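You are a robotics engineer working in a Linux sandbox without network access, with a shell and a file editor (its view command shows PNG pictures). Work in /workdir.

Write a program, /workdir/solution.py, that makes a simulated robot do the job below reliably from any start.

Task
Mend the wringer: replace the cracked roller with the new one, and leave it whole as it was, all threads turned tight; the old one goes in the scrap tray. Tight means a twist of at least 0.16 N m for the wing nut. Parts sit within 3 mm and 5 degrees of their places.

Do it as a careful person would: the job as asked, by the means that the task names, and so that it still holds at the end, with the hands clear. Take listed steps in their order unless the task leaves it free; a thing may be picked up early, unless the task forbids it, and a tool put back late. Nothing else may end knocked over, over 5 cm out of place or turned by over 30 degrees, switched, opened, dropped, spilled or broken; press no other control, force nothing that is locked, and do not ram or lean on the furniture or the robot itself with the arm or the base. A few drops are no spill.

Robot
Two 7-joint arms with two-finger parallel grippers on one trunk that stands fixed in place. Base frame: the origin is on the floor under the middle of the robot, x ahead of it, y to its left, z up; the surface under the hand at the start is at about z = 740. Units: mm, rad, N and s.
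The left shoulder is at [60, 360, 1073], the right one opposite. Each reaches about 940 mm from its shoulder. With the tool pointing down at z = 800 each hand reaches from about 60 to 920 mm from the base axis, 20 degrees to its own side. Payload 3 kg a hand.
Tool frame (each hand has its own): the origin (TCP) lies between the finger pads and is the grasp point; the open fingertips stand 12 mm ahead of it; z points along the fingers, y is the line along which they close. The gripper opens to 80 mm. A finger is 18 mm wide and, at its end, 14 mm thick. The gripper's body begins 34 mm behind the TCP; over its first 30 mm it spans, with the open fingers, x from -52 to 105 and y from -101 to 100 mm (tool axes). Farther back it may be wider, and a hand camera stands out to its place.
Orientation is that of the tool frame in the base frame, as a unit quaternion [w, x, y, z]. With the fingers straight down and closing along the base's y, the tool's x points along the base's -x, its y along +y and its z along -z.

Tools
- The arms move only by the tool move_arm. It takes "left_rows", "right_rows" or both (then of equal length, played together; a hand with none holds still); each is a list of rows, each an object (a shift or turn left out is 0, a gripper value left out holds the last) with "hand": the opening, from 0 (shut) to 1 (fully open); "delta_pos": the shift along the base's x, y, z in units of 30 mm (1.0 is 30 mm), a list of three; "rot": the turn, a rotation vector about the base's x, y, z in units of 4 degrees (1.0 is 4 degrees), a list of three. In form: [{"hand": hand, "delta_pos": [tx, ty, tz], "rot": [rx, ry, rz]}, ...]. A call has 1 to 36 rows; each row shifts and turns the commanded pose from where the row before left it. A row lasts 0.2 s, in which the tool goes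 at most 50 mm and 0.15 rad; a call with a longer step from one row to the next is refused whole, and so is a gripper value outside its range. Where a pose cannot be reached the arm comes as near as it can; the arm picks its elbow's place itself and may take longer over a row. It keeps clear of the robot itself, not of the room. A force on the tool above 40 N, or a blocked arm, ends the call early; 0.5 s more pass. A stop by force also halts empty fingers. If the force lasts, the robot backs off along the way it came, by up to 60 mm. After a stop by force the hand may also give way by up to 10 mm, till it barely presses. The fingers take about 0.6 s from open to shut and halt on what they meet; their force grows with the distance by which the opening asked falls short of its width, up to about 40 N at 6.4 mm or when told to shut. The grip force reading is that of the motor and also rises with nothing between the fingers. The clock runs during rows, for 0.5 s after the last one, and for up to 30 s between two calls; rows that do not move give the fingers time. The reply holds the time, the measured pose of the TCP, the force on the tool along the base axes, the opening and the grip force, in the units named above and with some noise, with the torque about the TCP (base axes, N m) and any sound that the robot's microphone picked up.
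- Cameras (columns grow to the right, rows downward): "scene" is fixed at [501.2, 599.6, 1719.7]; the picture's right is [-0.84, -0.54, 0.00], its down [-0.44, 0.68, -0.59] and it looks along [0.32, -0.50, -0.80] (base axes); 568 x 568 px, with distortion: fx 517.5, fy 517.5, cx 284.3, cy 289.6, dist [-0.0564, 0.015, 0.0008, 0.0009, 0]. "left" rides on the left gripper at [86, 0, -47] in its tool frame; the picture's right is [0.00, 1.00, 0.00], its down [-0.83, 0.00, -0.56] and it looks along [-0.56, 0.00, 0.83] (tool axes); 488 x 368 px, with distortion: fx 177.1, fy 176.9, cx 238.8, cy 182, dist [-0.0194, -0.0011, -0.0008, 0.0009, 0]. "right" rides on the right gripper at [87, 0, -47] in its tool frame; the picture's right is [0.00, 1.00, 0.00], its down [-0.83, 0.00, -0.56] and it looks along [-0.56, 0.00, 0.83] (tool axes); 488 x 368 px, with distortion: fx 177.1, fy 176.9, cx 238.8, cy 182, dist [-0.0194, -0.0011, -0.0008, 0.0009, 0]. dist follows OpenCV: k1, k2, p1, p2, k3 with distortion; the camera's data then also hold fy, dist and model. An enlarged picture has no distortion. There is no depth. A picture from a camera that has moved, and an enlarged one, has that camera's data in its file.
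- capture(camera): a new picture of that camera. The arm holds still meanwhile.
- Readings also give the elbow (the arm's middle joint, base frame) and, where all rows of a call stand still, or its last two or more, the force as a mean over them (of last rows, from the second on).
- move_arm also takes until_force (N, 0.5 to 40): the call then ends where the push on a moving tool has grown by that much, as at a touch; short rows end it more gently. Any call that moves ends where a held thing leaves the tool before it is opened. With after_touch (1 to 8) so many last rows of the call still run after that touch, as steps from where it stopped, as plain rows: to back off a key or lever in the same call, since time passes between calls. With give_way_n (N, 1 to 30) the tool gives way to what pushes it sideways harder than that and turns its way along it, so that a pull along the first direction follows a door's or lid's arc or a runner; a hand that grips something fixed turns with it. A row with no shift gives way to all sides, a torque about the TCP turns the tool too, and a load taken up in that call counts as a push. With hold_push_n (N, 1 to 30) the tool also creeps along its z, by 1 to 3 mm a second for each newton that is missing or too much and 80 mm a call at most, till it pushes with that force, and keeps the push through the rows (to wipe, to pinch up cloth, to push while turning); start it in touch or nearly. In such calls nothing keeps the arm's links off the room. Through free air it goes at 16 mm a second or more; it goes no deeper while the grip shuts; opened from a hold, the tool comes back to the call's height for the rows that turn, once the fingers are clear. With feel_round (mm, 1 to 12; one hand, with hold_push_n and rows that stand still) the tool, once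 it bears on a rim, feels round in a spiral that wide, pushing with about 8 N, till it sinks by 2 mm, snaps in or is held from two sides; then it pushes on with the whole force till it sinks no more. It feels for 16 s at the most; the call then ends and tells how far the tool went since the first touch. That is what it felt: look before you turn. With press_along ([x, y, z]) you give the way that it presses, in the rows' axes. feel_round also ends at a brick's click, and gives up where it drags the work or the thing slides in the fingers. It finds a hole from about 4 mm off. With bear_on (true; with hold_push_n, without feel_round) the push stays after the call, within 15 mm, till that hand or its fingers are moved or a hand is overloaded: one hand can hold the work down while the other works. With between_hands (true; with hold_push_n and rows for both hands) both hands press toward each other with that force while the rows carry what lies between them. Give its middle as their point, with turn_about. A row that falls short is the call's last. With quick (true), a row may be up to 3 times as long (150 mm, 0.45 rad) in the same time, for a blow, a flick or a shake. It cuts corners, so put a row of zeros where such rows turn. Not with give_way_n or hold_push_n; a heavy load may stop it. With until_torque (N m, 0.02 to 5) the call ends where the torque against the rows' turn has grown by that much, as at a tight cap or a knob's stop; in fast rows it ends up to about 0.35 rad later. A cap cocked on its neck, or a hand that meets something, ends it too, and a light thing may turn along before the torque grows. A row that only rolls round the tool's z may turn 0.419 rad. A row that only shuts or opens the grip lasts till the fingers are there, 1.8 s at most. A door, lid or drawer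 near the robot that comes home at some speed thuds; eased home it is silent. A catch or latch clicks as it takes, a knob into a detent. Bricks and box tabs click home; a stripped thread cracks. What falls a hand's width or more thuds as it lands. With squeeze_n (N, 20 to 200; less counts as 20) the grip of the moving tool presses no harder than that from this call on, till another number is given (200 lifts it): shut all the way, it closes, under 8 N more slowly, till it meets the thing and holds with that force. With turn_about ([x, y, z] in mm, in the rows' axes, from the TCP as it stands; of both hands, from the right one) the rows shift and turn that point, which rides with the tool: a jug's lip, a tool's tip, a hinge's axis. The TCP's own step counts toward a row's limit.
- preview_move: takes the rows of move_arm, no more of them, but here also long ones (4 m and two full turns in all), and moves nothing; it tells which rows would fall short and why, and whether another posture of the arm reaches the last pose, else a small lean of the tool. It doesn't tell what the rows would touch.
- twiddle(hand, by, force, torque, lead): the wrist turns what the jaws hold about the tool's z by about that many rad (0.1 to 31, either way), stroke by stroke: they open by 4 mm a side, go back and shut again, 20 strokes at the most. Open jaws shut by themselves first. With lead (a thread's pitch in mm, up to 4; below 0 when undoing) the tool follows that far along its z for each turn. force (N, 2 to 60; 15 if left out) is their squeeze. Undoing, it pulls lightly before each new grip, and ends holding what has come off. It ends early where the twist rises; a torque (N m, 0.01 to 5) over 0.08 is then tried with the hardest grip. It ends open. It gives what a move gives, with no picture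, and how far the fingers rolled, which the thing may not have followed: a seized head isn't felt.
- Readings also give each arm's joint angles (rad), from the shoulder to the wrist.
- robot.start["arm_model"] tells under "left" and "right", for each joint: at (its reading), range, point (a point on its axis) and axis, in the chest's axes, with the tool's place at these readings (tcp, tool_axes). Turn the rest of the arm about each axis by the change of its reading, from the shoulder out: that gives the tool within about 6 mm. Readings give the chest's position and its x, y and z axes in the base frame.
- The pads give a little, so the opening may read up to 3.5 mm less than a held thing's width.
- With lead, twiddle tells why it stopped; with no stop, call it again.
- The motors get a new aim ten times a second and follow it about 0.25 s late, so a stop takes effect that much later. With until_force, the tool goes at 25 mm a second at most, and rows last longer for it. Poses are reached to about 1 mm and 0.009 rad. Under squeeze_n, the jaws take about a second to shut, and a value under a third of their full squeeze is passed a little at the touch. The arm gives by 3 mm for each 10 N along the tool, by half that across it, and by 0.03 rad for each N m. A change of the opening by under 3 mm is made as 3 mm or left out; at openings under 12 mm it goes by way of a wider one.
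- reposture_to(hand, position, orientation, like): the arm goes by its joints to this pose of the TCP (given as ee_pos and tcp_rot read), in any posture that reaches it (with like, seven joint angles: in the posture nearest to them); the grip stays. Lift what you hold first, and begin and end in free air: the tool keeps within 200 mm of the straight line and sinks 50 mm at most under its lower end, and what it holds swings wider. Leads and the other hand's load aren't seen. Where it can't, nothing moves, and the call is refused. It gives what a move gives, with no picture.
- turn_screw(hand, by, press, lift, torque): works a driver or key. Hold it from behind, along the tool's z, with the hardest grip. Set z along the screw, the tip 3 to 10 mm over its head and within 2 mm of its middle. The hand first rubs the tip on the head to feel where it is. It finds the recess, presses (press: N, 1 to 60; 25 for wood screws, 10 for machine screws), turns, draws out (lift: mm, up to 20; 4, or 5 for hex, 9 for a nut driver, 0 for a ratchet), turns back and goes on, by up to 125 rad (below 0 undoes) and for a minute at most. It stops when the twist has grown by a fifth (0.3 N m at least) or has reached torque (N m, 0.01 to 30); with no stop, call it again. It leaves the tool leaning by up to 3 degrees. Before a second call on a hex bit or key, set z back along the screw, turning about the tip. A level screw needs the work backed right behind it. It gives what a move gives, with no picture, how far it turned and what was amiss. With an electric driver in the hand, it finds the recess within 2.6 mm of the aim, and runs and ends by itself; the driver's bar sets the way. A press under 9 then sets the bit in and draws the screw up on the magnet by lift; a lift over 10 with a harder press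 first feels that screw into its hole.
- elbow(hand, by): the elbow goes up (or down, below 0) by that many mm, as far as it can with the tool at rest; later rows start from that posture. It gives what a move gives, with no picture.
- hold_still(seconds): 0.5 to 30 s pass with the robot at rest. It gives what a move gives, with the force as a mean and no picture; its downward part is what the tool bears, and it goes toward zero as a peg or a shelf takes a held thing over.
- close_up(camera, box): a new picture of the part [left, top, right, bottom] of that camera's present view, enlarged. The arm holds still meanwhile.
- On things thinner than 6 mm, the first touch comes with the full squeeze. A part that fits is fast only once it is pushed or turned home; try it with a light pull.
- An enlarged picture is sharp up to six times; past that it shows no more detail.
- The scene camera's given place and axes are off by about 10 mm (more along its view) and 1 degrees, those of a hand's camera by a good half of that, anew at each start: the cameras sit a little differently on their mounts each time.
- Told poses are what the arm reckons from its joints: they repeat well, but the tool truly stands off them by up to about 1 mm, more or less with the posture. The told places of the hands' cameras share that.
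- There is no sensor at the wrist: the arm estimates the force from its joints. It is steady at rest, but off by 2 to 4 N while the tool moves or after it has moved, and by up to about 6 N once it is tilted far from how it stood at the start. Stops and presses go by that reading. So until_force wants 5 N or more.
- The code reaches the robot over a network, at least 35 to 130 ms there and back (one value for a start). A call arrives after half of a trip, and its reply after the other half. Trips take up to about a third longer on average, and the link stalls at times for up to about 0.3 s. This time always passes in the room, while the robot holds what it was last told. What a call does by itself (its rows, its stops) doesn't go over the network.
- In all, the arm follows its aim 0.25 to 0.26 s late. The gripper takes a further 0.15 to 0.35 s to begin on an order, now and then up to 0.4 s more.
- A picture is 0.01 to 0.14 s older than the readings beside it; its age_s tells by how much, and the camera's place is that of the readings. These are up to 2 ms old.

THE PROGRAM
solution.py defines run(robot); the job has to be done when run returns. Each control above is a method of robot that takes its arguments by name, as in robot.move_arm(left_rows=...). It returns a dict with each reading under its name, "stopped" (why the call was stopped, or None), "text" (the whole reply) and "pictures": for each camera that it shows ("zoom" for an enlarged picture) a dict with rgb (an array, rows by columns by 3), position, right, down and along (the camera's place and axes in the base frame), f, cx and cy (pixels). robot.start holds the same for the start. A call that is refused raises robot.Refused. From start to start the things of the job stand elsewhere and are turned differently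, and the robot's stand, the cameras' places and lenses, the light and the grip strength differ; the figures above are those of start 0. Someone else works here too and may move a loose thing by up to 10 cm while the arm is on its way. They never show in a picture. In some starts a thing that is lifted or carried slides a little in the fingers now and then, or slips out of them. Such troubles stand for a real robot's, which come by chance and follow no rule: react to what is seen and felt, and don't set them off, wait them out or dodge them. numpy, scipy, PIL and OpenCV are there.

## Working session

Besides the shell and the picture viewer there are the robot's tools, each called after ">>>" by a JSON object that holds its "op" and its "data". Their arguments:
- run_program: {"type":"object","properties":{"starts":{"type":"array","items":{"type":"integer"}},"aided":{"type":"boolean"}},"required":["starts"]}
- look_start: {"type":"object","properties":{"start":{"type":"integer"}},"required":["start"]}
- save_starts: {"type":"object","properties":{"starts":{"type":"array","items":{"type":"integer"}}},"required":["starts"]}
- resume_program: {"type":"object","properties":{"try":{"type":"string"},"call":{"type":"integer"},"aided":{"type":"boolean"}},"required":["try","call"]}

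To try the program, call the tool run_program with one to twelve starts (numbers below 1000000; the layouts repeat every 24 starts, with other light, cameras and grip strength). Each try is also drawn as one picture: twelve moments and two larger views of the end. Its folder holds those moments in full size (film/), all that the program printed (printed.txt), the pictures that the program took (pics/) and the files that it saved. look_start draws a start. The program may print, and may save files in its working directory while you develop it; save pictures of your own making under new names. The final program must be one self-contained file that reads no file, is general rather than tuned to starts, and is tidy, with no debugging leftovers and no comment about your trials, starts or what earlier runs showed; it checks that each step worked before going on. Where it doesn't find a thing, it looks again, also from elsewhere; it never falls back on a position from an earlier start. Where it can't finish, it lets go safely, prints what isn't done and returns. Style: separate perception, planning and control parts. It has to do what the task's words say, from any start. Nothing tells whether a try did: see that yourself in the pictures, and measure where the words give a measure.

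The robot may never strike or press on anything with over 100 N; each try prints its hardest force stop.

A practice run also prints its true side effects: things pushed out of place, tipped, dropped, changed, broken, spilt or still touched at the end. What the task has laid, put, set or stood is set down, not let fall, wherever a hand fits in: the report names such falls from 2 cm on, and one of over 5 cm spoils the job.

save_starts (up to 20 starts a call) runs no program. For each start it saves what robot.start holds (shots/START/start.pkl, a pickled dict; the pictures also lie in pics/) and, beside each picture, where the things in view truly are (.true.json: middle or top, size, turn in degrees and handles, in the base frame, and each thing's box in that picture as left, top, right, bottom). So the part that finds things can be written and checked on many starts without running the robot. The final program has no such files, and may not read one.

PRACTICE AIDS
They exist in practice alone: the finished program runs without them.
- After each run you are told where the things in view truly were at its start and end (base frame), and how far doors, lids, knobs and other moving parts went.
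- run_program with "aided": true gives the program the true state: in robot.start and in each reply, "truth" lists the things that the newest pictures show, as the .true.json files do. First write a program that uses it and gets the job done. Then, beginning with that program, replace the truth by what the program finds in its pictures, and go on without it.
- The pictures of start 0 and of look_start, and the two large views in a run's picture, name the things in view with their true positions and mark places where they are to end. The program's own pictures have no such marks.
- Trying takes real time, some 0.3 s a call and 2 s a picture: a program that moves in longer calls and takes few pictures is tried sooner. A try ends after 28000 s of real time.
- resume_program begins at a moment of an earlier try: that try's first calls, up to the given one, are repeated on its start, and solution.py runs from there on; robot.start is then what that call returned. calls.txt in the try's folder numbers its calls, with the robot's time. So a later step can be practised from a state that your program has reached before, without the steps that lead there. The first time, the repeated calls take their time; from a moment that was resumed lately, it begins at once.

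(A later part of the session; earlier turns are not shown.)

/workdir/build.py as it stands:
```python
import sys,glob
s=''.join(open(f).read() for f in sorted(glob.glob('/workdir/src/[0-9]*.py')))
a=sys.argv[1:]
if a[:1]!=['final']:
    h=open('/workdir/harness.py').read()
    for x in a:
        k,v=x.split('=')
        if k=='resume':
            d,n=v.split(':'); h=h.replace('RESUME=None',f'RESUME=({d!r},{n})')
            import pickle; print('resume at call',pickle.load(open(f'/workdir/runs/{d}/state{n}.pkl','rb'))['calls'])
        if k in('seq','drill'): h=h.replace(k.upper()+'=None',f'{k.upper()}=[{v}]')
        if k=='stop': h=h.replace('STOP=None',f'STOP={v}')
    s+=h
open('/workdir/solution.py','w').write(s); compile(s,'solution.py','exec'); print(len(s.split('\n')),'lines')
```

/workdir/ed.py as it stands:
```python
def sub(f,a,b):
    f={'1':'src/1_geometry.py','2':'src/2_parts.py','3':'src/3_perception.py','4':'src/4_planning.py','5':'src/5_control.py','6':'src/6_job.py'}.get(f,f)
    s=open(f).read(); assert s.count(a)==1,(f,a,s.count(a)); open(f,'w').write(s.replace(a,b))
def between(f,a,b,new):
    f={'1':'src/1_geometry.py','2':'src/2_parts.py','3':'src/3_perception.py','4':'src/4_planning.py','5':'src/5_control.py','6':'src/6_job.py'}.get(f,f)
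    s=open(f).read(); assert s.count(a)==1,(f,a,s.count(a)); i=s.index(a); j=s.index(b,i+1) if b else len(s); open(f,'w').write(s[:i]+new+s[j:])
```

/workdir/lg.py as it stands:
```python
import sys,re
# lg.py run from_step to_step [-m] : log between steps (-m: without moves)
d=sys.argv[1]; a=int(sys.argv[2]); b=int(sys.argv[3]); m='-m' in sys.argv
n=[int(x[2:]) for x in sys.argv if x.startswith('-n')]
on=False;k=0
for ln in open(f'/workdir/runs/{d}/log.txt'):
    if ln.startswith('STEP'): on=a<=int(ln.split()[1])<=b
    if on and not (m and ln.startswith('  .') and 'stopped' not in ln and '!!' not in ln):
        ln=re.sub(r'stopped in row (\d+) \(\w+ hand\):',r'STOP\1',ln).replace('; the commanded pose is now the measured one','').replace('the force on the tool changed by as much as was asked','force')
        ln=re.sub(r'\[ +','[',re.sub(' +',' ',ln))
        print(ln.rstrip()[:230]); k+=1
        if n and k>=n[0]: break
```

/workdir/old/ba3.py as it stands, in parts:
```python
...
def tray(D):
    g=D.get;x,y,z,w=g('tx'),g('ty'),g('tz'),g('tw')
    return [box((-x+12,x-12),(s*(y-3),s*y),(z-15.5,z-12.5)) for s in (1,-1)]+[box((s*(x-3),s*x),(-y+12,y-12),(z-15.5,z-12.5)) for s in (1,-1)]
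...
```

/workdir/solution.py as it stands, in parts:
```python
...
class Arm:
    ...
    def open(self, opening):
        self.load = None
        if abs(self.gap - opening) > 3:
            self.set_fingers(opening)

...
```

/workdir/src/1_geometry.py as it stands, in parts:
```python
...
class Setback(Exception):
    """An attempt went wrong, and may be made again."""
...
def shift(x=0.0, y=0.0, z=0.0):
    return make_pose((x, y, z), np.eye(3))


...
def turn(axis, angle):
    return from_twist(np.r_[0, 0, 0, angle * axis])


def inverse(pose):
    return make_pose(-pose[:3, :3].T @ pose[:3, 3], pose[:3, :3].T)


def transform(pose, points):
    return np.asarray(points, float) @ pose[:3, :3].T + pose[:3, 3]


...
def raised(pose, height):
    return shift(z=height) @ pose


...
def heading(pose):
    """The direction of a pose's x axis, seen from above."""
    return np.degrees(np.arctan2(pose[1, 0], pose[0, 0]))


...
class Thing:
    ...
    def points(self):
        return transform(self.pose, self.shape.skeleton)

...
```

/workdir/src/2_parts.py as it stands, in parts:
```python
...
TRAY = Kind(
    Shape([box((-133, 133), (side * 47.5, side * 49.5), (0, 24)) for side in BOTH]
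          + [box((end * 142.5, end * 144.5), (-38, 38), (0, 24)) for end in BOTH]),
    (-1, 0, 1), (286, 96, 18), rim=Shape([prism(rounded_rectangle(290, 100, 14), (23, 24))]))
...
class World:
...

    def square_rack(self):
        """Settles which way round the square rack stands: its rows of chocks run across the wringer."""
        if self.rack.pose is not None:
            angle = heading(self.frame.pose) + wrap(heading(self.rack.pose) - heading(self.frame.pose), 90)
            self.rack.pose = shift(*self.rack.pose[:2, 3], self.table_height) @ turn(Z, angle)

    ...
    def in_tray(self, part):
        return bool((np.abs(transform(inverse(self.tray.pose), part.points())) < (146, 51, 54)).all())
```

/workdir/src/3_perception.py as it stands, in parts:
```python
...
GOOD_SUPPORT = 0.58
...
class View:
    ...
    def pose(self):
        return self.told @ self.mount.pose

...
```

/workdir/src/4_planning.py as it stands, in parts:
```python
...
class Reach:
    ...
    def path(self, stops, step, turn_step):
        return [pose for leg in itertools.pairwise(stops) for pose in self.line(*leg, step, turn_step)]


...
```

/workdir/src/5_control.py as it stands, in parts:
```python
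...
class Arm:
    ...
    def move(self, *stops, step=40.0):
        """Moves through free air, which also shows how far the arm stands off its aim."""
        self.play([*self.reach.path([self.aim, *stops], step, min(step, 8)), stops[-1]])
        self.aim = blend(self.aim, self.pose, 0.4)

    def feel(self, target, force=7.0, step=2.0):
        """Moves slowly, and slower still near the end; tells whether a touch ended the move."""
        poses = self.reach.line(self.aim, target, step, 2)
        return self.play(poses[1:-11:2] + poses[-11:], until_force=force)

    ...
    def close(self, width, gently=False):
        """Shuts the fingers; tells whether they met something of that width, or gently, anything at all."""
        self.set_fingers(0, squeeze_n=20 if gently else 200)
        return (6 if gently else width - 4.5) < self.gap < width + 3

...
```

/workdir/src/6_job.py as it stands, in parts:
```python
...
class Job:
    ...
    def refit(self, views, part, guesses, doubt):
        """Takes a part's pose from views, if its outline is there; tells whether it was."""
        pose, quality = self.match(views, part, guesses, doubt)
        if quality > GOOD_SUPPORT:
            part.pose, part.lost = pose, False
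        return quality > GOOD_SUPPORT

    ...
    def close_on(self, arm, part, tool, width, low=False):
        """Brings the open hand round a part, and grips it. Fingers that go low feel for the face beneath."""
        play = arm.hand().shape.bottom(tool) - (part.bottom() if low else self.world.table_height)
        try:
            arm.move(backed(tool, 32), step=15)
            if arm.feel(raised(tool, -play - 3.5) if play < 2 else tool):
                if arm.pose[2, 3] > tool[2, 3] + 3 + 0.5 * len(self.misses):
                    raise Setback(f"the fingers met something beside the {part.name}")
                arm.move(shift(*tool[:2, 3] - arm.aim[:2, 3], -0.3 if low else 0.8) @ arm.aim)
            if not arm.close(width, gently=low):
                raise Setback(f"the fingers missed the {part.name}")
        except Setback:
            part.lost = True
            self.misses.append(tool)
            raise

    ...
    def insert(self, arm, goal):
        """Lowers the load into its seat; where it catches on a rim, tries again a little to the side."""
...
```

```bash
cd /workdir && sed -n 532,562p runs/051_start159/log.txt | grep -v sightings | cut -c1-190; python3 lg.py 051_start159 2 2 | tail -12 | cut -c1-170;  python3 lg.py 051_start159 9 9 | grep -v sightings | head -40 | cut -c1-170
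```

```text
  .516 t880 l n8 [719.8 183.7 927.5] y-150.1 F[-5.5  3.3  1.1] Tz-0.28 g17.3 j7=-2.16 
  .517 t881 l n2 [719.8 183.7 927.6] y-150.2 F[-3.4  3.  -7.2] Tz-0.22 g17.3 j7=-2.16 
  .518 t882 l n1 [719.8 183.7 927.5] y-150.2 F[-6.1  3.9  0.8] Tz-0.23 g17.3 j7=-2.16 
  .519 t884 l n1 [719.8 183.7 927.6] y-150.2 F[-1.9  0.9  0.8] Tz-0.24 g54.2 j7=-2.16 
  .520 t885 l n4 [720.7 183.2 967.9] y-150.2 F[-1.9 -2.4 -2. ] Tz-0.13 g54.2 j7=-2.18 
   done [720.0 183.6 928.6|28.2 p0.1 r0.3] truth []
STEP 10 screw on the right wing nut call 520 t=885.1
  .521 t892 l n24 [ 560.3  399.7 1088.8] y0.3 F[-0.1 -2.7  1. ] Tz-0.15 g54.2 j7=-0.07 
  .522 t893 r n1 [ 558.7 -399.5 1091. ] y0.3 F[-0.5 -1.8 -1.2] Tz-0.16 g40.1 j7=-0.06 
  .523 t896 r n12 [ 614.3 -162.6  822.2] y0.5 F[-0.9 -3.3 -0.4] Tz0.02 g40.1 j7=0.27 
  fit141 confirm nut q=0.98 [615.7 -163.8 750.4|-179.7 p-0.0 r0.1] from [615.5 -163.4 750.3|-179.7 p-0.2 r-0.1] n1 0.1s
  .525 t898 r n4 [ 615.3 -163.2  784.5] y0.5 F[-0.7 -2.9  1.7] Tz0.08 g40.1 j7=0.26 
  .526 t901 r n14 [ 615.6 -163.1  752.5] y0.5 F[-2.1 -3.5  7. ] Tz0.04 g40.1 j7=0.26 
  .527 t902 r n1 [ 615.5 -163.5  752.6] y0.5 F[ 1.1 -1.7  1.6] Tz-0.11 g32.1 j7=0.26 stopped in row 1 (right hand): the force on the tool passed its limit at 40 N (the readings are from afte
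Setback (screw on the right wing nut): the fingers missed the right wing nut.
  .528 t904 r n1 [ 616.1 -162.9  752.6] y0.5 F[ 1.  -2.5  0.8] Tz-0.02 g54.1 j7=0.26 
  .529 t905 r n5 [ 615.3 -163.1  797.4] y0.5 F[-0.9 -2.6  0. ] Tz-0.19 g54.1 j7=0.27 
  .531 t908 r n8 [ 545.4 -163.9  982. ] y0.1 F[-0.1 -1.1 -0.7] Tz-0.06 g54.1 j7=0.33 
  .538 t920 r n13 [ 610.3 -179.6  858.4] y70.2 F[-1.2 -1.   0.6] Tz-0.04 g54.1 j7=-0.85 
 .206 t327 r n8 [720.4 -84.6 931.8] y157.9 F[0. -0.2 -1.4] Tz-0.12 g16.2 j7=-2.13
 .207 t328 r n2 [720.4 -84.9 936.2] y157.6 F[-0.7 -1.6 -2.4] Tz-0.18 g16.2 j7=-2.13
 .208 t329 r n3 [720.3 -84.3 961. ] y157.6 F[-0.5 -0.5 0. ] Tz-0.09 g16.2 j7=-2.14
 fit53 inspect_grip nut q=0.98 [718.6 -83.5 962.0|-45.2 p-0.5 r-0.3] from [721.4 -83.6 962.6|-22.2 p-0.3 r-0.1] n3 0.4s
 .210 t338 r n30 [613.8 -163.3 783.1] y22.6 F[-0.2 -1. -1.2] Tz0.03 g16.2 j7=0.08
 fit54 inspect_grip nut q=0.96 [616.3 -162.8 784.3|179.6 p-0.5 r-0.2] from [616.4 -162.7 784.2|179.7 p-0.4 r-0.1] n3 0.4s
 .212 t339 r n2 [614.2 -163.8 783.1] y22.6 F[0.1 -0.9 -1.2] Tz-0.04 g16.2 j7=0.08
 .213 t343 r n16 [614.3 -164.3 752.2] y23.1 F[-1.4 -2.7 0.8] Tz-0.07 g16.2 j7=0.08 STOP14 force; the commanded pose now lies on the row's line, as far along as
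 .214 t344 r n1 [614.3 -164.2 752.3] y23.0 F[-1.4 -2.4 0.9] Tz-0.09 g28.2 j7=0.08
 .215 t345 r n6 [613.9 -163.8 822.1] y23.1 F[-2.1 -1. -0.7] Tz-0.08 g28.2 j7=0.05
 fit55 confirm nut q=0.97 [615.5 -163.4 750.3|-179.7 p-0.2 r-0.1] from [616.3 -163.0 751.0|179.9 p0.0 r0.0] n1 0.1s
 done [615.5 -163.4 750.3|-179.7 p-0.2 r-0.1] truth []
STEP 9 screw on the left wing nut call 419 t=689.6
 .420 t695 l n17 [559.7 400.9 1091. ] y0.2 F[0.4 -0.8 0.3] Tz-0.06 g45.7 j7=-0.07
 .421 t696 r n1 [713.3 -132.3 1013.4] y84.8 F[-2.1 -2.3 0.4] Tz-0.21 g0.0 j7=-1.27
 .422 t700 r n16 [625.7 129.4 841.2] y-6.9 F[-2.9 -1.6 0.9] Tz0.20 g0.0 j7=1.06
 fit118 confirm nut q=0.98 [650.0 130.0 748.0|-6.3 p17.4 r72.5] from [650.8 127.6 749.9|-6.8 p22.1 r67.9] n1 0.1s
TRACE slide_clear ['right', 'left wing nut', 0]
 .424 t702 r n5 [648.2 127.5 794.3] y-5.7 F[-2. -2.1 -0.9] Tz0.14 g0.0 j7=0.95
 .425 t705 r n14 [653.2 128. 771.3] y-5.7 F[-2.1 -1.5 1.7] Tz0.18 g0.0 j7=0.95 STOP12 force; the commanded pose now lies on the row's line, as far along as
 .426 t706 r n1 [653.7 127.4 771.3] y-5.6 F[-2.5 -3. 6.6] Tz0.14 g0.0 j7=0.95
 .427 t712 r n28 [578.5 177.3 771.4] y-5.6 F[1.8 -3.3 4.2] Tz0.23 g0.0 j7=1.09
 .428 t714 r n1 [577.8 177.3 771.6] y-5.7 F[-0.7 -2.5 -1. ] Tz0.16 g12.1 j7=1.09
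 .429 t716 r n6 [554.7 178. 834.8] y-5.7 F[-0.8 -3.4 -0.8] Tz0.07 g12.1 j7=1.11
 fit119 confirm nut q=0.95 [575.8 179.2 747.9|-8.7 p17.6 r72.4] from [574.8 179.9 748.0|-6.3 p17.4 r72.5] n1 0.1s
 .431 t720 r n1 [554.8 178. 834.6] y-5.7 F[-0.8 -3.4 -0.8] Tz0.07 g63.6 j7=1.11
 .432 t723 r n15 [571.7 154.3 821.3] y81.2 F[-2.1 -2.6 0.6] Tz-0.30 g63.6 j7=-0.61
 fit120 confirm nut q=0.96 [574.5 180.1 748.0|-8.5 p18.2 r71.8] from [575.8 179.2 747.9|-8.7 p17.6 r72.4] n1 0.1s
 .434 t725 r n4 [571.6 165.3 784.7] y81.2 F[-2.5 -2.9 0.1] Tz-0.18 g63.6 j7=-0.60
 .435 t728 r n15 [573.6 172.8 754.3] y81.2 F[-1.9 -3. 2.4] Tz-0.10 g63.6 j7=-0.60 STOP15 force; the commanded pose now lies on the row's line, as far along as
 .436 t729 r n2 [572.8 173.6 754.4] y81.2 F[-1.6 -3.1 2.1] Tz-0.12 g63.6 j7=-0.60
 .437 t731 r n1 [572.9 173.5 754.4] y81.2 F[-1.5 -3.1 2.1] Tz-0.11 g39.4 j7=-0.60
 .438 t734 r n12 [573.1 173.6 778.5] y81.2 F[0.4 -2.3 -1. ] Tz-0.17 g39.4 j7=-0.60
 fit121 inspect_grip nut q=0.95 [574.4 179.7 773.5|-10.0 p18.9 r71.1] from [574.8 180.2 771.6|-8.7 p17.5 r72.4] n3 0.4s
 .440 t743 r n33 [602.7 247.2 791.1] y178.1 F[-0.5 -1.7 -0.7] Tz0.31 g39.4 j7=-1.28
 fit122 inspect_grip nut q=0.98 [604.6 247.2 783.6|104.9 p9.5 r24.5] from [604.8 247.2 784.1|104.8 p9.4 r24.4] n3 0.4s
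 .442 t744 r n2 [603.3 246.5 792. ] y178.1 F[-1.2 -1.3 -1. ] Tz0.22 g39.4 j7=-1.28
 .443 t747 r n15 [602.6 246.6 757. ] y178.1 F[0.7 -2.2 0.2] Tz0.38 g33.7 j7=-1.26 STOP13 the held thing left the tool
Setback (screw on the left wing nut): STOP13 the held thing left the tool.
 .444 t748 l n1 [559.9 400.5 1091.1] y0.1 F[0.1 0.5 0.2] Tz-0.07 g53.7 j7=-0.07
 .445 t749 r n4 [602.4 246. 786.9] y178.1 F[-0.8 -1.9 -1.3] Tz0.22 g16.2 j7=-1.28
 .446 t751 r n4 [602.3 246. 791.6] y178.1 F[-0.5 -1.1 -1.2] Tz0.27 g16.2 j7=-1.28
 fit123 inspect_grip nut q=0.35 [604.1 245.7 785.9|103.1 p16.8 r29.8] from [604.8 246.2 784.4|104.9 p9.4 r24.6] n3 0.3s
 .448 t752 r n2 [602.3 246.1 791.7] y178.1 F[-0.5 -1.2 -1.2] Tz0.28 g16.2 j7=-1.28
 .449 t756 r n15 [602.8 247. 756.2] y178.1 F[-2. -1.2 0.5] Tz0.25 g16.2 j7=-1.26 STOP15 force; the commanded pose now lies on the row's line, as far along as
 .450 t757 r n2 [602.9 245.7 757.2] y178.1 F[-2.4 -0.4 -1.1] Tz0.16 g16.2 j7=-1.26
 .451 t758 r n1 [603.4 246.5 756.8] y178.2 F[-2.7 -0.9 0. ] Tz0.28 g28.2 j7=-1.26
 .452 t760 r n6 [588.5 247.2 759.6] y178.2 F[0.5 -3. -0.1] Tz0.33 g28.2 j7=-1.23
 .453 t762 r n6 [537.1 248.4 807.5] y178.1 F[-0.6 -2.4 -0.5] Tz0.29 g28.2 j7=-1.15
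 .454 t768 r n30 [558.6 -399.6 1091. ] y0.2 F[0.5 -2.3 -0.4] Tz-0.07 g28.2 j7=-0.06
 .456 t770 l n8 [530. 241.4 979.6] y-0.0 F[-0.9 0.7 -0.8] Tz-0.07 g53.7 j7=0.21
 .463 t784 l n13 [588.1 263.9 855.9] y-70.0 F[-1.9 0.3 0.6] Tz-0.15 g53.7 j7=-0.92
```

```bash
cd /workdir && cat > /tmp/e3.py <<'EOF'
import sys
sys.path.insert(0,'/workdir')
from ed import *
between('6','''            if arm.feel(raised(tool, -play - 3.5) if play < 2 else tool):''','''            if not arm.close(width, gently=low):''',
'''            if arm.feel(raised(tool, -play - 3.5) if play < 2 else tool) or play < 2:
                height = arm.pose[2, 3] - tool[2, 3]
                if height > 3 + 0.5 * len(self.misses):
                    raise Setback(f"the fingers met something beside the {part.name}")
                arm.move(raised(tool, height + (-0.3 if low else 0.8)))
''')
sub('6','''        if quality > GOOD_SUPPORT:
            part.pose, part.lost = pose, False
        return quality > GOOD_SUPPORT''','''        if quality > GOOD_SUPPORT:
            part.pose, part.lost = self.world.on_table(pose) if part.kind is TRAY else pose, False
        return quality > GOOD_SUPPORT''')
sub('2','''    def square_rack(self):''','''    def on_table(self, pose):
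        """The level pose on the table under a pose."""
        return shift(*pose[:2, 3], self.table_height) @ turn(Z, heading(pose))

    def square_rack(self):''')
sub('2','''        return bool((np.abs(transform(inverse(self.tray.pose), part.points())) < (146, 51, 54)).all())''',
'''        points = transform(inverse(self.on_table(self.tray.pose)), part.points())
        return bool((np.abs(points) < (149, 56, 56)).all())''')
EOF
python3 /tmp/e3.py; python3 build.py resume=051_start163:14; sed -n 1,219p src/1_geometry.py
```

```text
resume at call 559
2301 lines
"""Mend a wringer: take it apart, swap the cracked roller for the new one, and build it up again.

Lengths are in mm and angles in degrees. A pose is a 4 x 4 matrix in the base frame. In a
part's own frame, x runs along the part and z points up.
"""
import functools
import itertools
from dataclasses import dataclass

import cv2
import numpy as np
from scipy.ndimage import binary_fill_holes, distance_transform_edt
from scipy.spatial.transform import Rotation


class Setback(Exception):
    """An attempt went wrong, and may be made again."""


class Failure(Exception):
    """The job cannot be finished."""


# ======================================================================================
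# Geometry
# ======================================================================================

X, Y, Z = np.eye(3)
IDENTITY = np.eye(4)


def make_pose(position, rotation):
    pose = IDENTITY.copy()
    pose[:3, :3], pose[:3, 3] = rotation, position
    return pose


def shift(x=0.0, y=0.0, z=0.0):
    return make_pose((x, y, z), np.eye(3))


def from_twist(twist):
    return make_pose(twist[:3], Rotation.from_rotvec(twist[3:], degrees=True).as_matrix())


def to_twist(pose):
    return np.r_[pose[:3, 3], Rotation.from_matrix(pose[:3, :3]).as_rotvec(degrees=True)]


def turn(axis, angle):
    return from_twist(np.r_[0, 0, 0, angle * axis])


def inverse(pose):
    return make_pose(-pose[:3, :3].T @ pose[:3, 3], pose[:3, :3].T)


def transform(pose, points):
    return np.asarray(points, float) @ pose[:3, :3].T + pose[:3, 3]


def place_of(pose):
    return pose[:3, 3].copy()


def blend(first, second, share):
    return first @ from_twist(share * to_twist(inverse(first) @ second))


def raised(pose, height):
    return shift(z=height) @ pose


def backed(tool, distance):
    return tool @ shift(z=-distance)


def heading(pose):
    """The direction of a pose's x axis, seen from above."""
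    return np.degrees(np.arctan2(pose[1, 0], pose[0, 0]))


def angle_between(first, second):
    return np.degrees(np.arccos(np.clip(first @ second, -1, 1)))


def slant(pose):
    return angle_between(pose[:3, 2], Z)


def separation(first, second):
    return np.linalg.norm(place_of(first) - place_of(second))


def wrap(angle, period=360.0):
    return (angle + period / 2) % period - period / 2


def unit(vectors):
    return vectors / np.maximum(np.linalg.norm(vectors, axis=-1, keepdims=True), 1e-9)


def prism(polygon, span, pose=IDENTITY):
    """The two rings of corners of a convex, counter-clockwise polygon drawn out along z."""
    return transform(pose, [np.c_[polygon, np.full(len(polygon), z)] for z in span])


def box(xs, ys, zs):
    (x0, x1), (y0, y1) = sorted(xs), sorted(ys)
    return prism([(x0, y0), (x1, y0), (x1, y1), (x0, y1)], zs)


def cylinder(radius, span, pose=IDENTITY):
    angles = np.linspace(0, 2 * np.pi, 32, endpoint=False)
    return prism(radius * np.c_[np.cos(angles), np.sin(angles)], span, pose)


def rounded_rectangle(length, width, radius):
    centres = np.array([(1, 1), (-1, 1), (-1, -1), (1, -1)]) * (length / 2 - radius, width / 2 - radius)
    angles = np.radians(90 * np.arange(4)[:, None] + np.linspace(0, 90, 5))
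    return (centres[:, None] + radius * np.dstack([np.cos(angles), np.sin(angles)])).reshape(-1, 2)


class Shape:
    """A union of prisms, kept as the planes of their faces and as their edges."""

    def __init__(self, prisms, grain=12):
        self.prisms = prisms
        normals, anchors, starts, ends, faces, self.first_faces = [], [], [], [], [], []
        for bottom, top in prisms:
            first, count = len(normals), len(bottom)
            this, after = np.arange(count), np.roll(np.arange(count), -1)
            up = unit(top[0] - bottom[0])
            self.first_faces.append(first)
            normals += [*unit(np.cross(bottom[after] - bottom, up)), -up, up]
            anchors += [*bottom, bottom[0], top[0]]
            starts += [*bottom, *top, *bottom[after]]
            ends += [*bottom[after], *top[after], *top[after]]
            faces += [*(first + np.c_[np.tile(this, 3), np.r_[np.repeat([count, count + 1], count), after]])]
        self.normals, self.starts, self.faces = np.array(normals), np.array(starts), np.array(faces)
        self.offsets = (self.normals * anchors).sum(1)
        self.spans = np.array(ends) - self.starts
        self.sharp = (self.normals[self.faces[:, 0]] * self.normals[self.faces[:, 1]]).sum(1) < 0.85
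        self.skeleton = np.r_[self.starts[::2], self.edge_points(self.sharp, grain)[0]]
        self.radius = np.linalg.norm(self.starts, axis=1).max()
        self.bounds = self.starts.min(0), self.starts.max(0)

    def bottom(self, pose):
        return transform(pose, self.starts)[:, 2].min()

    def resting(self, roll):
        """The pose in which the shape, rolled about its x axis, touches the plane z = 0."""
        return raised(turn(X, roll), -self.bottom(turn(X, roll)))

    def distances(self, points):
        """About how far each point lies outside each prism; negative inside."""
        return np.maximum.reduceat(points @ self.normals.T - self.offsets, self.first_faces, axis=-1)

    def clearance(self, points):
        """How far the nearest of some points lies outside the shape; too little if that is over 30."""
        outside = np.maximum.reduce([*(self.bounds[0] - points).T, *(points - self.bounds[1]).T])
        near = outside < 30
        if near.any():
            outside[near] = self.distances(points[near]).min(1)
        return outside.min()

    def edge_points(self, chosen, spacing):
        """Points along the chosen edges, each with the stretch of edge that it stands for."""
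        starts, spans = self.starts[chosen], self.spans[chosen]
        counts = np.ceil(np.linalg.norm(spans, axis=1) / spacing).astype(int)
        edge = np.repeat(np.arange(len(counts)), counts)
        index = np.arange(counts.sum()) - np.repeat(np.cumsum(counts) - counts, counts)
        steps = spans[edge] / counts[edge, None]
        return starts[edge] + steps * (index[:, None] + 0.5), steps

    def outline(self, eye, spacing):
        """Points on the silhouette and the creases that face an eye, but not on seams."""
        facing = (self.normals @ eye > self.offsets)[self.faces]
        points, steps = self.edge_points((facing[:, 0] != facing[:, 1]) | (self.sharp & facing[:, 0]), spacing)
        alone = (self.distances(points) < 0.2).sum(1) == 1
        return points[alone], steps[alone]

    def hides(self, eye, points):
        """Which points lie behind the shape, seen from an eye."""
        rate = ((points - eye) @ self.normals.T).astype(np.float32)
        rate[np.abs(rate) < 1e-6] = 1e-6
        crossing = (self.offsets - 0.15 - self.normals @ eye).astype(np.float32) / rate
        enter = np.maximum.reduceat(np.where(rate < 0, crossing, 0), self.first_faces, axis=1)
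        leave = np.minimum.reduceat(np.where(rate > 0, crossing, 1), self.first_faces, axis=1)
        return (enter < np.minimum(leave, 1)).any(1)


class Thing:
    """A shape and where it is."""

    def __init__(self, shape, pose):
        self.shape, self.pose = shape, pose

    def points(self):
        return transform(self.pose, self.shape.skeleton)

    def bottom(self):
        return self.shape.bottom(self.pose)

    def distance(self, points):
        return self.shape.distances(transform(inverse(self.pose), points)).min(-1)

    def hides(self, eye, points):
        to_local = inverse(self.pose)
        return self.shape.hides(transform(to_local, eye), transform(to_local, points))

    def gap_to(self, other):
        """About how much room there is between two things; exact only when it is small."""
        apart = separation(self.pose, other.pose) - self.shape.radius - other.shape.radius
        if apart > 30:
            return apart
        relative = inverse(self.pose) @ other.pose
        return min(self.shape.clearance(transform(relative, other.shape.skeleton)),
                   other.shape.clearance(transform(inverse(relative), self.shape.skeleton)))
```

>>> {"op": "resume_program", "data": {"try": "051_start163", "call": 559}}

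```text
start 163: the program ran to its end; ended at 1054 s after 5 calls; force stops 0; side effects: none; picture: runs/052_start163/film.png
truly, at the start (base frame, mm): new roller middle [705.0, 256.0, 768.0], turned 165.0 degrees; bearing yoke middle [770.0, -50.0, 875.0], turned -90.0 degrees; pressure bar middle [770.0, -50.0, 906.0], turned -90.0 degrees; wing nut middle [770.0, 84.0, 926.0], turned -90.0 degrees; wing nut middle [770.0, -184.0, 926.0], turned -90.0 degrees; cracked roller middle [770.0, -50.0, 844.0], turned -90.0 degrees; scrap top [773.0, -372.0, 744.0], turned -11.0 degrees
truly, at the end (base frame, mm): new roller middle [771.0, -51.0, 844.0], turned 90.0 degrees; bearing yoke middle [769.0, -50.0, 874.0], turned -90.0 degrees; pressure bar middle [769.0, -50.0, 905.0], turned -90.0 degrees; wing nut middle [770.0, 84.0, 926.0], turned 64.0 degrees; wing nut middle [770.0, -184.0, 926.0], turned 158.0 degrees; cracked roller middle [772.0, -370.0, 766.0], turned 169.0 degrees; scrap top [773.0, -372.0, 744.0], turned -11.0 degrees; scrap tray middle [773.0, -372.0, 752.0], turned -11.0 degrees
truly, parts that move: wringer crank turns from 0 (shut) to 360 (open) degrees: 0 at the start, -0.2 to 0 on the way, -0.1 at the end
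The wringer is mended.
```

```bash
cd /workdir && python3 build.py final && cp -r src old/src_v10 && awk 'length>120{print FILENAME": "FNR": "length}' solution.py; python3 -m pyflakes solution.py 2>&1 | head; python3 - <<'EOF'
import ast,re,collections
src=open('/workdir/solution.py').read(); t=ast.parse(src)
names=collections.Counter(re.findall(r'[A-Za-z_]\w*',src))
defs=set()
for n in ast.walk(t):
    if isinstance(n,(ast.FunctionDef,ast.ClassDef)): defs.add(n.name)
    elif isinstance(n,ast.Name) and isinstance(n.ctx,ast.Store): defs.add(n.id)
    elif isinstance(n,ast.Attribute) and isinstance(n.ctx,ast.Store): defs.add(n.attr)
    elif isinstance(n,ast.arg): defs.add(n.arg)
print('used once:',[d for d in defs if names[d]<2])
for f in ast.walk(t):
    if isinstance(f,ast.FunctionDef):
        st={n.id for n in ast.walk(f) if isinstance(n,ast.Name) and isinstance(n.ctx,ast.Store)}|{a.arg for a in f.args.args}
        ld={n.id for n in ast.walk(f) if isinstance(n,ast.Name) and isinstance(n.ctx,ast.Load)}
        u=st-ld-{'_','self'}
        if u: print(f.name,u)
print(re.findall(r'open\(\S+|pickle|truth|print\(.*',src))
EOF
```

```text
2185 lines
python3.13: No module named pyflakes
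used once: []
['open(self,', 'print(f"Stopped: {failure}. Not done: {\'; \'.join(name for name, *_ in steps[index:])}.")', 'print("The wringer is mended.")', 'print(f"Setback ({name}): {setback}.")', 'open(NUT_OPENING)', 'print(f"Setback (backing off): {setback}.")', 'print(f"The {arm.name} hand could not withdraw: {trouble}.")', 'open(hold.opening)', 'open(hold.opening)', 'open(round(arm.gap', 'open(NUT_OPENING)', 'open(NUT_OPENING)', 'open(NUT_OPENING)', 'open(NUT_OPENING)', 'open(NUT_OPENING)']
```

```bash
cd /workdir && python3 build.py
```

```text
2301 lines
```

>>> {"op": "run_program", "data": {"starts": [165,166,167,168,169,170,171,172,173,174,175,176]}}

```text
start 165: the program ran to its end; ended at 1203 s after 643 calls; force stops 0; side effects: none; picture: runs/053_start165/film.png
truly, at the start (base frame, mm): new roller middle [684.0, 89.0, 762.0], turned 22.0 degrees; bearing yoke middle [720.0, -100.0, 875.0], turned -90.0 degrees; pressure bar middle [720.0, -100.0, 906.0], turned -90.0 degrees; wing nut middle [720.0, 34.0, 926.0], turned -90.0 degrees; wing nut middle [720.0, -234.0, 926.0], turned -90.0 degrees; cracked roller middle [720.0, -100.0, 844.0], turned -90.0 degrees; scrap top [753.0, -436.0, 744.0], turned 10.0 degrees
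truly, at the end (base frame, mm): new roller middle [721.0, -100.0, 844.0], turned 90.0 degrees; bearing yoke middle [719.0, -101.0, 874.0], turned -90.0 degrees; pressure bar middle [719.0, -100.0, 906.0], turned -90.0 degrees; wing nut middle [720.0, 34.0, 926.0], turned 27.0 degrees; wing nut middle [720.0, -234.0, 926.0], turned 148.0 degrees; cracked roller middle [752.0, -436.0, 766.0], turned -170.0 degrees; scrap top [753.0, -436.0, 744.0], turned 10.0 degrees; scrap tray middle [753.0, -436.0, 752.0], turned 10.0 degrees; wringer crank middle [720.0, -118.0, 797.0], turned to 0.1 degrees (shut 0.0, open 360.0)
truly, parts that move: wringer crank turns from 0 (shut) to 360 (open) degrees: 0 at the start, 0 to 0.1 on the way, 0.1 at the end
TRACE slide_clear ['left', 'new roller', 44]
Setback (fit the pressure bar): the pressure bar caught by one end and turned in the fingers.
Setback (fit the pressure bar): the pressure bar caught by one end and turned in the fingers.
Setback (fit the pressure bar): the pressure bar caught by one end and turned in the fingers.
Setback (fit the pressure bar): the pressure bar caught by one end and turned in the fingers.
The wringer is mended.

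start 166: the program ran to its end; ended at 1150 s after 647 calls; force stops 0; side effects: none; picture: runs/053_start166/film.png
truly, at the start (base frame, mm): new roller middle [811.0, 281.0, 770.0], turned -166.0 degrees; bearing yoke middle [720.0, -50.0, 875.0], turned -90.0 degrees; pressure bar middle [720.0, -50.0, 906.0], turned -90.0 degrees; wing nut middle [720.0, 84.0, 926.0], turned -90.0 degrees; wing nut middle [720.0, -184.0, 926.0], turned -90.0 degrees; cracked roller middle [720.0, -50.0, 844.0], turned -90.0 degrees; scrap top [712.0, -391.0, 744.0], turned -28.0 degrees; wringer crank middle [720.0, -68.0, 797.0], turned to 0.0 degrees (shut 0.0, open 360.0)
truly, at the end (base frame, mm): new roller middle [721.0, -50.0, 844.0], turned -90.0 degrees; bearing yoke middle [720.0, -50.0, 874.0], turned -90.0 degrees; pressure bar middle [720.0, -49.0, 905.0], turned -90.0 degrees; wing nut middle [720.0, 84.0, 926.0], turned -137.0 degrees; wing nut middle [720.0, -184.0, 926.0], turned -177.0 degrees; cracked roller middle [712.0, -390.0, 766.0], turned 152.0 degrees; scrap top [712.0, -392.0, 744.0], turned -28.0 degrees; scrap tray middle [712.0, -392.0, 752.0], turned -28.0 degrees
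truly, parts that move: wringer crank turns from 0 (shut) to 360 (open) degrees: 0 at the start, 0 to 0 on the way, -0 at the end
Setback (take off the pressure bar): stopped in row 10 (right hand): the held thing left the tool; the commanded pose is now the measured one.
Setback (backing off): the pressure bar slipped out of the fingers.
TRACE slide_clear ['right', 'pressure bar', 0]
TRACE slide_clear ['right', 'pressure bar', 0]
Setback (screw on the left wing nut): the left wing nut slipped out of the fingers.
Setback (screw on the left wing nut): stopped in row 15 (left hand): the held thing left the tool; the commanded pose is now the measured one.
The wringer is mended.

start 167: the program ran to its end; ended at 1064 s after 566 calls; force stops 0; side effects: none; picture: runs/053_start167/film.png
truly, at the start (base frame, mm): new roller middle [790.0, 278.0, 770.0], turned 0.0 degrees; bearing yoke middle [720.0, -50.0, 875.0], turned -90.0 degrees; pressure bar middle [720.0, -50.0, 906.0], turned -90.0 degrees; wing nut middle [720.0, 84.0, 926.0], turned -90.0 degrees; wing nut middle [720.0, -184.0, 926.0], turned -90.0 degrees; cracked roller middle [720.0, -50.0, 844.0], turned -90.0 degrees; scrap top [788.0, -403.0, 744.0], turned -1.0 degrees
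truly, at the end (base frame, mm): new roller middle [720.0, -50.0, 844.0], turned -90.0 degrees; bearing yoke middle [720.0, -50.0, 875.0], turned -90.0 degrees; pressure bar middle [720.0, -50.0, 906.0], turned -90.0 degrees; wing nut middle [720.0, 84.0, 926.0], turned 33.0 degrees; wing nut middle [720.0, -184.0, 926.0], turned -2.0 degrees; cracked roller middle [787.0, -402.0, 766.0], turned 179.0 degrees; scrap top [789.0, -403.0, 744.0], turned -1.0 degrees; scrap tray middle [789.0, -403.0, 752.0], turned -1.0 degrees
truly, parts that move: wringer crank turns from 0 (shut) to 360 (open) degrees: 0 at the start, 0 to 0 on the way, 0 at the end
The wringer is mended.

start 168: the program ran to its end; ended at 1033 s after 552 calls; force stops 0; side effects: none; picture: runs/053_start168/film.png
truly, at the start (base frame, mm): new roller middle [678.0, 302.0, 766.0], turned -142.0 degrees; bearing yoke middle [770.0, 0.0, 875.0], turned -90.0 degrees; pressure bar middle [770.0, 0.0, 906.0], turned -90.0 degrees; wing nut middle [770.0, 134.0, 926.0], turned -90.0 degrees; wing nut middle [770.0, -134.0, 926.0], turned -90.0 degrees; cracked roller middle [770.0, 0.0, 844.0], turned -90.0 degrees; scrap top [835.0, -327.0, 744.0], turned 9.0 degrees; wringer crank middle [770.0, -18.0, 797.0], turned to 0.0 degrees (shut 0.0, open 360.0)
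truly, at the end (base frame, mm): new roller middle [771.0, -1.0, 844.0], turned 90.0 degrees; bearing yoke middle [770.0, 0.0, 875.0], turned -90.0 degrees; pressure bar middle [770.0, 1.0, 906.0], turned -90.0 degrees; wing nut middle [770.0, 134.0, 926.0], turned 30.0 degrees; wing nut middle [770.0, -134.0, 926.0], turned -174.0 degrees; cracked roller middle [835.0, -327.0, 766.0], turned 9.0 degrees; scrap top [835.0, -327.0, 744.0], turned 9.0 degrees; scrap tray middle [835.0, -327.0, 752.0], turned 9.0 degrees
truly, parts that move: wringer crank turns from 0 (shut) to 360 (open) degrees: 0 at the start, 0 to 0 on the way, -0 at the end
The wringer is mended.

start 169: the program ran to its end; ended at 1068 s after 556 calls; force stops 0; side effects: none; picture: runs/053_start169/film.png
truly, at the start (base frame, mm): new roller middle [595.0, 209.0, 762.0], turned 73.0 degrees; bearing yoke middle [720.0, 0.0, 875.0], turned -90.0 degrees; pressure bar middle [720.0, 0.0, 906.0], turned -90.0 degrees; wing nut middle [720.0, 134.0, 926.0], turned -90.0 degrees; wing nut middle [720.0, -134.0, 926.0], turned -90.0 degrees; cracked roller middle [720.0, 0.0, 844.0], turned -90.0 degrees; scrap top [790.0, -268.0, 744.0], turned 19.0 degrees; wringer crank middle [720.0, -18.0, 797.0], turned to 0.0 degrees (shut 0.0, open 360.0)
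truly, at the end (base frame, mm): new roller middle [721.0, 0.0, 844.0], turned 90.0 degrees; bearing yoke middle [720.0, 0.0, 875.0], turned -90.0 degrees; pressure bar middle [719.0, 1.0, 906.0], turned -90.0 degrees; wing nut middle [720.0, 134.0, 926.0], turned 25.0 degrees; wing nut middle [720.0, -134.0, 926.0], turned 161.0 degrees; cracked roller middle [791.0, -267.0, 766.0], turned -161.0 degrees; scrap top [790.0, -268.0, 744.0], turned 19.0 degrees; scrap tray middle [790.0, -268.0, 752.0], turned 19.0 degrees
truly, parts that move: wringer crank turns from 0 (shut) to 360 (open) degrees: 0 at the start, 0 to 0 on the way, 0 at the end
The wringer is mended.

start 170: the program ran to its end; ended at 1065 s after 602 calls; force stops 0; side effects: none; picture: runs/053_start170/film.png
truly, at the start (base frame, mm): new roller middle [576.0, 403.0, 762.0], turned -85.0 degrees; bearing yoke middle [770.0, 50.0, 875.0], turned -90.0 degrees; pressure bar middle [770.0, 50.0, 906.0], turned -90.0 degrees; wing nut middle [770.0, 184.0, 926.0], turned -90.0 degrees; wing nut middle [770.0, -84.0, 926.0], turned -90.0 degrees; cracked roller middle [770.0, 50.0, 844.0], turned -90.0 degrees; scrap top [773.0, -282.0, 744.0], turned 5.0 degrees
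truly, at the end (base frame, mm): new roller middle [771.0, 50.0, 844.0], turned -90.0 degrees; bearing yoke middle [770.0, 50.0, 875.0], turned -90.0 degrees; pressure bar middle [770.0, 50.0, 906.0], turned -90.0 degrees; wing nut middle [770.0, 184.0, 926.0], turned 43.0 degrees; wing nut middle [770.0, -84.0, 926.0], turned -16.0 degrees; cracked roller middle [774.0, -280.0, 766.0], turned -175.0 degrees; scrap top [773.0, -282.0, 744.0], turned 5.0 degrees; scrap tray middle [773.0, -282.0, 752.0], turned 5.0 degrees
truly, parts that move: wringer crank turns from 0 (shut) to 360 (open) degrees: 0 at the start, -0.1 to 0 on the way, -0.1 at the end
Setback (fit the pressure bar): the pressure bar caught by one end and turned in the fingers.
Setback (screw on the right wing nut): the fingers missed the right wing nut.
The wringer is mended.

start 171: the program ran to its end; ended at 1265 s after 663 calls; force stops 0; side effects: none; picture: runs/053_start171/film.png
truly, at the start (base frame, mm): new roller middle [701.0, 194.0, 762.0], turned 10.0 degrees; bearing yoke middle [720.0, 0.0, 875.0], turned -90.0 degrees; pressure bar middle [720.0, 0.0, 906.0], turned -90.0 degrees; wing nut middle [720.0, 134.0, 926.0], turned -90.0 degrees; wing nut middle [720.0, -134.0, 926.0], turned -90.0 degrees; cracked roller middle [720.0, 0.0, 844.0], turned -90.0 degrees; scrap top [860.0, -235.0, 744.0], turned 30.0 degrees; wringer crank middle [720.0, -18.0, 797.0], turned to 0.0 degrees (shut 0.0, open 360.0)
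truly, at the end (base frame, mm): new roller middle [721.0, 0.0, 844.0], turned 90.0 degrees; bearing yoke middle [720.0, 0.0, 875.0], turned 90.0 degrees; pressure bar middle [732.0, -508.0, 748.0], turned -60.0 degrees; wing nut middle [615.0, 317.0, 751.0], turned 120.0 degrees; wing nut middle [614.0, -213.0, 751.0], turned 0.0 degrees; cracked roller middle [851.0, -238.0, 766.0], turned -150.0 degrees
truly, parts that move: wringer crank turns from 0 (shut) to 360 (open) degrees: 0 at the start, 0 to 0 on the way, 0 at the end
TRACE slide_clear ['left', 'new roller', 44]
Setback (fit the bearing yoke): the bearing yoke slipped out of the fingers.
Setback (fit the pressure bar): the pressure bar cannot be made out over the wringer.
Setback (fit the pressure bar): the pressure bar cannot be made out over the wringer.
Setback (fit the pressure bar): the pressure bar cannot be made out over the wringer.
Setback (fit the pressure bar): the pressure bar cannot be made out over the wringer.
Setback (fit the pressure bar): the pressure bar cannot be made out over the wringer.
Setback (fit the pressure bar): the pressure bar cannot be made out over the wringer.
Setback (fit the pressure bar): the pressure bar cannot be made out over the wringer.
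Setback (fit the pressure bar): the pressure bar cannot be made out over the wringer.
Setback (fit the pressure bar): the pressure bar cannot be made out over the wringer.
Setback (fit the pressure bar): the pressure bar cannot be made out over the wringer.
Stopped: could not fit the pressure bar. Not done: fit the pressure bar; screw on the left wing nut; screw on the right wing nut; tighten the left wing nut; tighten the right wing nut; tighten the lef

start 172: the program ran to its end; ended at 1057 s after 559 calls; force stops 0; side effects: none; picture: runs/053_start172/film.png
truly, at the start (base frame, mm): new roller middle [848.0, 334.0, 770.0], turned -13.0 degrees; bearing yoke middle [770.0, 0.0, 875.0], turned -90.0 degrees; pressure bar middle [770.0, 0.0, 906.0], turned -90.0 degrees; wing nut middle [770.0, 134.0, 926.0], turned -90.0 degrees; wing nut middle [770.0, -134.0, 926.0], turned -90.0 degrees; cracked roller middle [770.0, 0.0, 844.0], turned -90.0 degrees; scrap top [894.0, -289.0, 744.0], turned 2.0 degrees; wringer crank middle [770.0, -18.0, 797.0], turned to 0.0 degrees (shut 0.0, open 360.0)
truly, at the end (base frame, mm): new roller middle [770.0, -1.0, 844.0], turned 90.0 degrees; bearing yoke middle [770.0, -1.0, 875.0], turned -90.0 degrees; pressure bar middle [770.0, 0.0, 906.0], turned -90.0 degrees; wing nut middle [770.0, 134.0, 926.0], turned 42.0 degrees; wing nut middle [770.0, -134.0, 926.0], turned -19.0 degrees; cracked roller middle [897.0, -288.0, 766.0], turned 2.0 degrees
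truly, parts that move: wringer crank turns from 0 (shut) to 360 (open) degrees: 0 at the start, 0 to 0 on the way, 0 at the end
Setback (take off the left wing nut): the left wing nut slipped out of the fingers.
The wringer is mended.

start 173: the program ran to its end; ended at 1138 s after 631 calls; force stops 0; side effects: none; picture: runs/053_start173/film.png
truly, at the start (base frame, mm): new roller middle [820.0, 344.0, 770.0], turned -23.0 degrees; bearing yoke middle [720.0, 50.0, 875.0], turned -90.0 degrees; pressure bar middle [720.0, 50.0, 906.0], turned -90.0 degrees; wing nut middle [720.0, 184.0, 926.0], turned -90.0 degrees; wing nut middle [720.0, -84.0, 926.0], turned -90.0 degrees; cracked roller middle [720.0, 50.0, 844.0], turned -90.0 degrees; scrap top [781.0, -323.0, 744.0], turned 6.0 degrees; scrap tray middle [781.0, -323.0, 752.0], turned 6.0 degrees
truly, at the end (base frame, mm): new roller middle [719.0, 51.0, 844.0], turned -90.0 degrees; bearing yoke middle [721.0, 50.0, 875.0], turned -90.0 degrees; pressure bar middle [721.0, 50.0, 906.0], turned -90.0 degrees; wing nut middle [720.0, 184.0, 926.0], turned 38.0 degrees; wing nut middle [720.0, -84.0, 926.0], turned 20.0 degrees; cracked roller middle [782.0, -321.0, 766.0], turned -174.0 degrees; scrap top [782.0, -322.0, 744.0], turned 6.0 degrees; scrap tray middle [782.0, -322.0, 752.0], turned 6.0 degrees
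truly, parts that move: wringer crank turns from 0 (shut) to 360 (open) degrees: 0 at the start, -0.2 to 0 on the way, -0.2 at the end
Setback (fit the pressure bar): the pressure bar caught by one end and turned in the fingers.
Setback (fit the pressure bar): the pressure bar caught by one end and turned in the fingers.
Setback (screw on the left wing nut): the fingers missed the left wing nut.
The wringer is mended.

start 174: the program ran to its end; ended at 1061 s after 563 calls; force stops 0; side effects: none; picture: runs/053_start174/film.png
truly, at the start (base frame, mm): new roller middle [737.0, 338.0, 770.0], turned 8.0 degrees; bearing yoke middle [770.0, 50.0, 875.0], turned -90.0 degrees; pressure bar middle [770.0, 50.0, 906.0], turned -90.0 degrees; wing nut middle [770.0, 184.0, 926.0], turned -90.0 degrees; wing nut middle [770.0, -84.0, 926.0], turned -90.0 degrees; cracked roller middle [770.0, 50.0, 844.0], turned -90.0 degrees; scrap top [815.0, -291.0, 744.0], turned -5.0 degrees; wringer crank middle [770.0, 32.0, 797.0], turned to 0.0 degrees (shut 0.0, open 360.0); scrap tray middle [815.0, -291.0, 752.0], turned -5.0 degrees
truly, at the end (base frame, mm): new roller middle [771.0, 51.0, 844.0], turned -90.0 degrees; bearing yoke middle [770.0, 49.0, 875.0], turned -90.0 degrees; pressure bar middle [770.0, 50.0, 906.0], turned -90.0 degrees; wing nut middle [770.0, 184.0, 926.0], turned 7.0 degrees; wing nut middle [770.0, -84.0, 926.0], turned -31.0 degrees; cracked roller middle [814.0, -291.0, 766.0], turned -5.0 degrees; scrap top [815.0, -291.0, 744.0], turned -5.0 degrees; scrap tray middle [815.0, -291.0, 752.0], turned -5.0 degrees
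truly, parts that move: wringer crank turns from 0 (shut) to 360 (open) degrees: 0 at the start, -0.1 to 0.1 on the way, 0.1 at the end
The wringer is mended.

start 175: the program ran to its end; ended at 1029 s after 570 calls; force stops 0; side effects: none; picture: runs/053_start175/film.png
truly, at the start (base frame, mm): new roller middle [635.0, 178.0, 762.0], turned 161.0 degrees; bearing yoke middle [720.0, -50.0, 875.0], turned -90.0 degrees; pressure bar middle [720.0, -50.0, 906.0], turned -90.0 degrees; wing nut middle [720.0, 84.0, 926.0], turned -90.0 degrees; wing nut middle [720.0, -184.0, 926.0], turned -90.0 degrees; cracked roller middle [720.0, -50.0, 844.0], turned -90.0 degrees; scrap top [833.0, -382.0, 744.0], turned 14.0 degrees
truly, at the end (base frame, mm): new roller middle [721.0, -50.0, 844.0], turned 90.0 degrees; bearing yoke middle [720.0, -49.0, 875.0], turned -90.0 degrees; pressure bar middle [720.0, -49.0, 906.0], turned -90.0 degrees; wing nut middle [720.0, 84.0, 926.0], turned 56.0 degrees; wing nut middle [720.0, -184.0, 926.0], turned -20.0 degrees; cracked roller middle [832.0, -382.0, 766.0], turned -166.0 degrees; scrap top [833.0, -382.0, 744.0], turned 14.0 degrees; scrap tray middle [833.0, -382.0, 752.0], turned 14.0 degrees
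truly, parts that move: wringer crank turns from 0 (shut) to 360 (open) degrees: 0 at the start, 0 to 0 on the way, 0 at the end
Setback (fit the pressure bar): the pressure bar slipped out of the fingers.
The wringer is mended.

start 176: the program ran to its end; ended at 1074 s after 605 calls; force stops 0; side effects: none; picture: runs/053_start176/film.png
truly, at the start (base frame, mm): new roller middle [838.0, 200.0, 762.0], turned 1.0 degrees; bearing yoke middle [720.0, 0.0, 875.0], turned -90.0 degrees; pressure bar middle [720.0, 0.0, 906.0], turned -90.0 degrees; wing nut middle [720.0, 134.0, 926.0], turned -90.0 degrees; wing nut middle [720.0, -134.0, 926.0], turned -90.0 degrees; cracked roller middle [720.0, 0.0, 844.0], turned -90.0 degrees; scrap top [689.0, -325.0, 744.0], turned 11.0 degrees; wringer crank middle [720.0, -18.0, 797.0], turned to 0.0 degrees (shut 0.0, open 360.0); scrap tray middle [689.0, -325.0, 752.0], turned 11.0 degrees
truly, at the end (base frame, mm): new roller middle [719.0, 1.0, 844.0], turned -90.0 degrees; bearing yoke middle [720.0, -1.0, 875.0], turned -90.0 degrees; pressure bar middle [720.0, -1.0, 906.0], turned -90.0 degrees; wing nut middle [720.0, 134.0, 926.0], turned 34.0 degrees; wing nut middle [720.0, -134.0, 926.0], turned 6.0 degrees; cracked roller middle [686.0, -324.0, 766.0], turned -169.0 degrees; scrap top [689.0, -325.0, 744.0], turned 11.0 degrees; scrap tray middle [689.0, -325.0, 752.0], turned 11.0 degrees
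truly, parts that move: wringer crank turns from 0 (shut) to 360 (open) degrees: 0 at the start, 0 to 0 on the way, -0 at the end
Setback (take off the right wing nut): the right wing nut slipped out of the fingers.
Setback (fit the pressure bar): the pressure bar caught by one end and turned in the fingers.
The wringer is mended.
```

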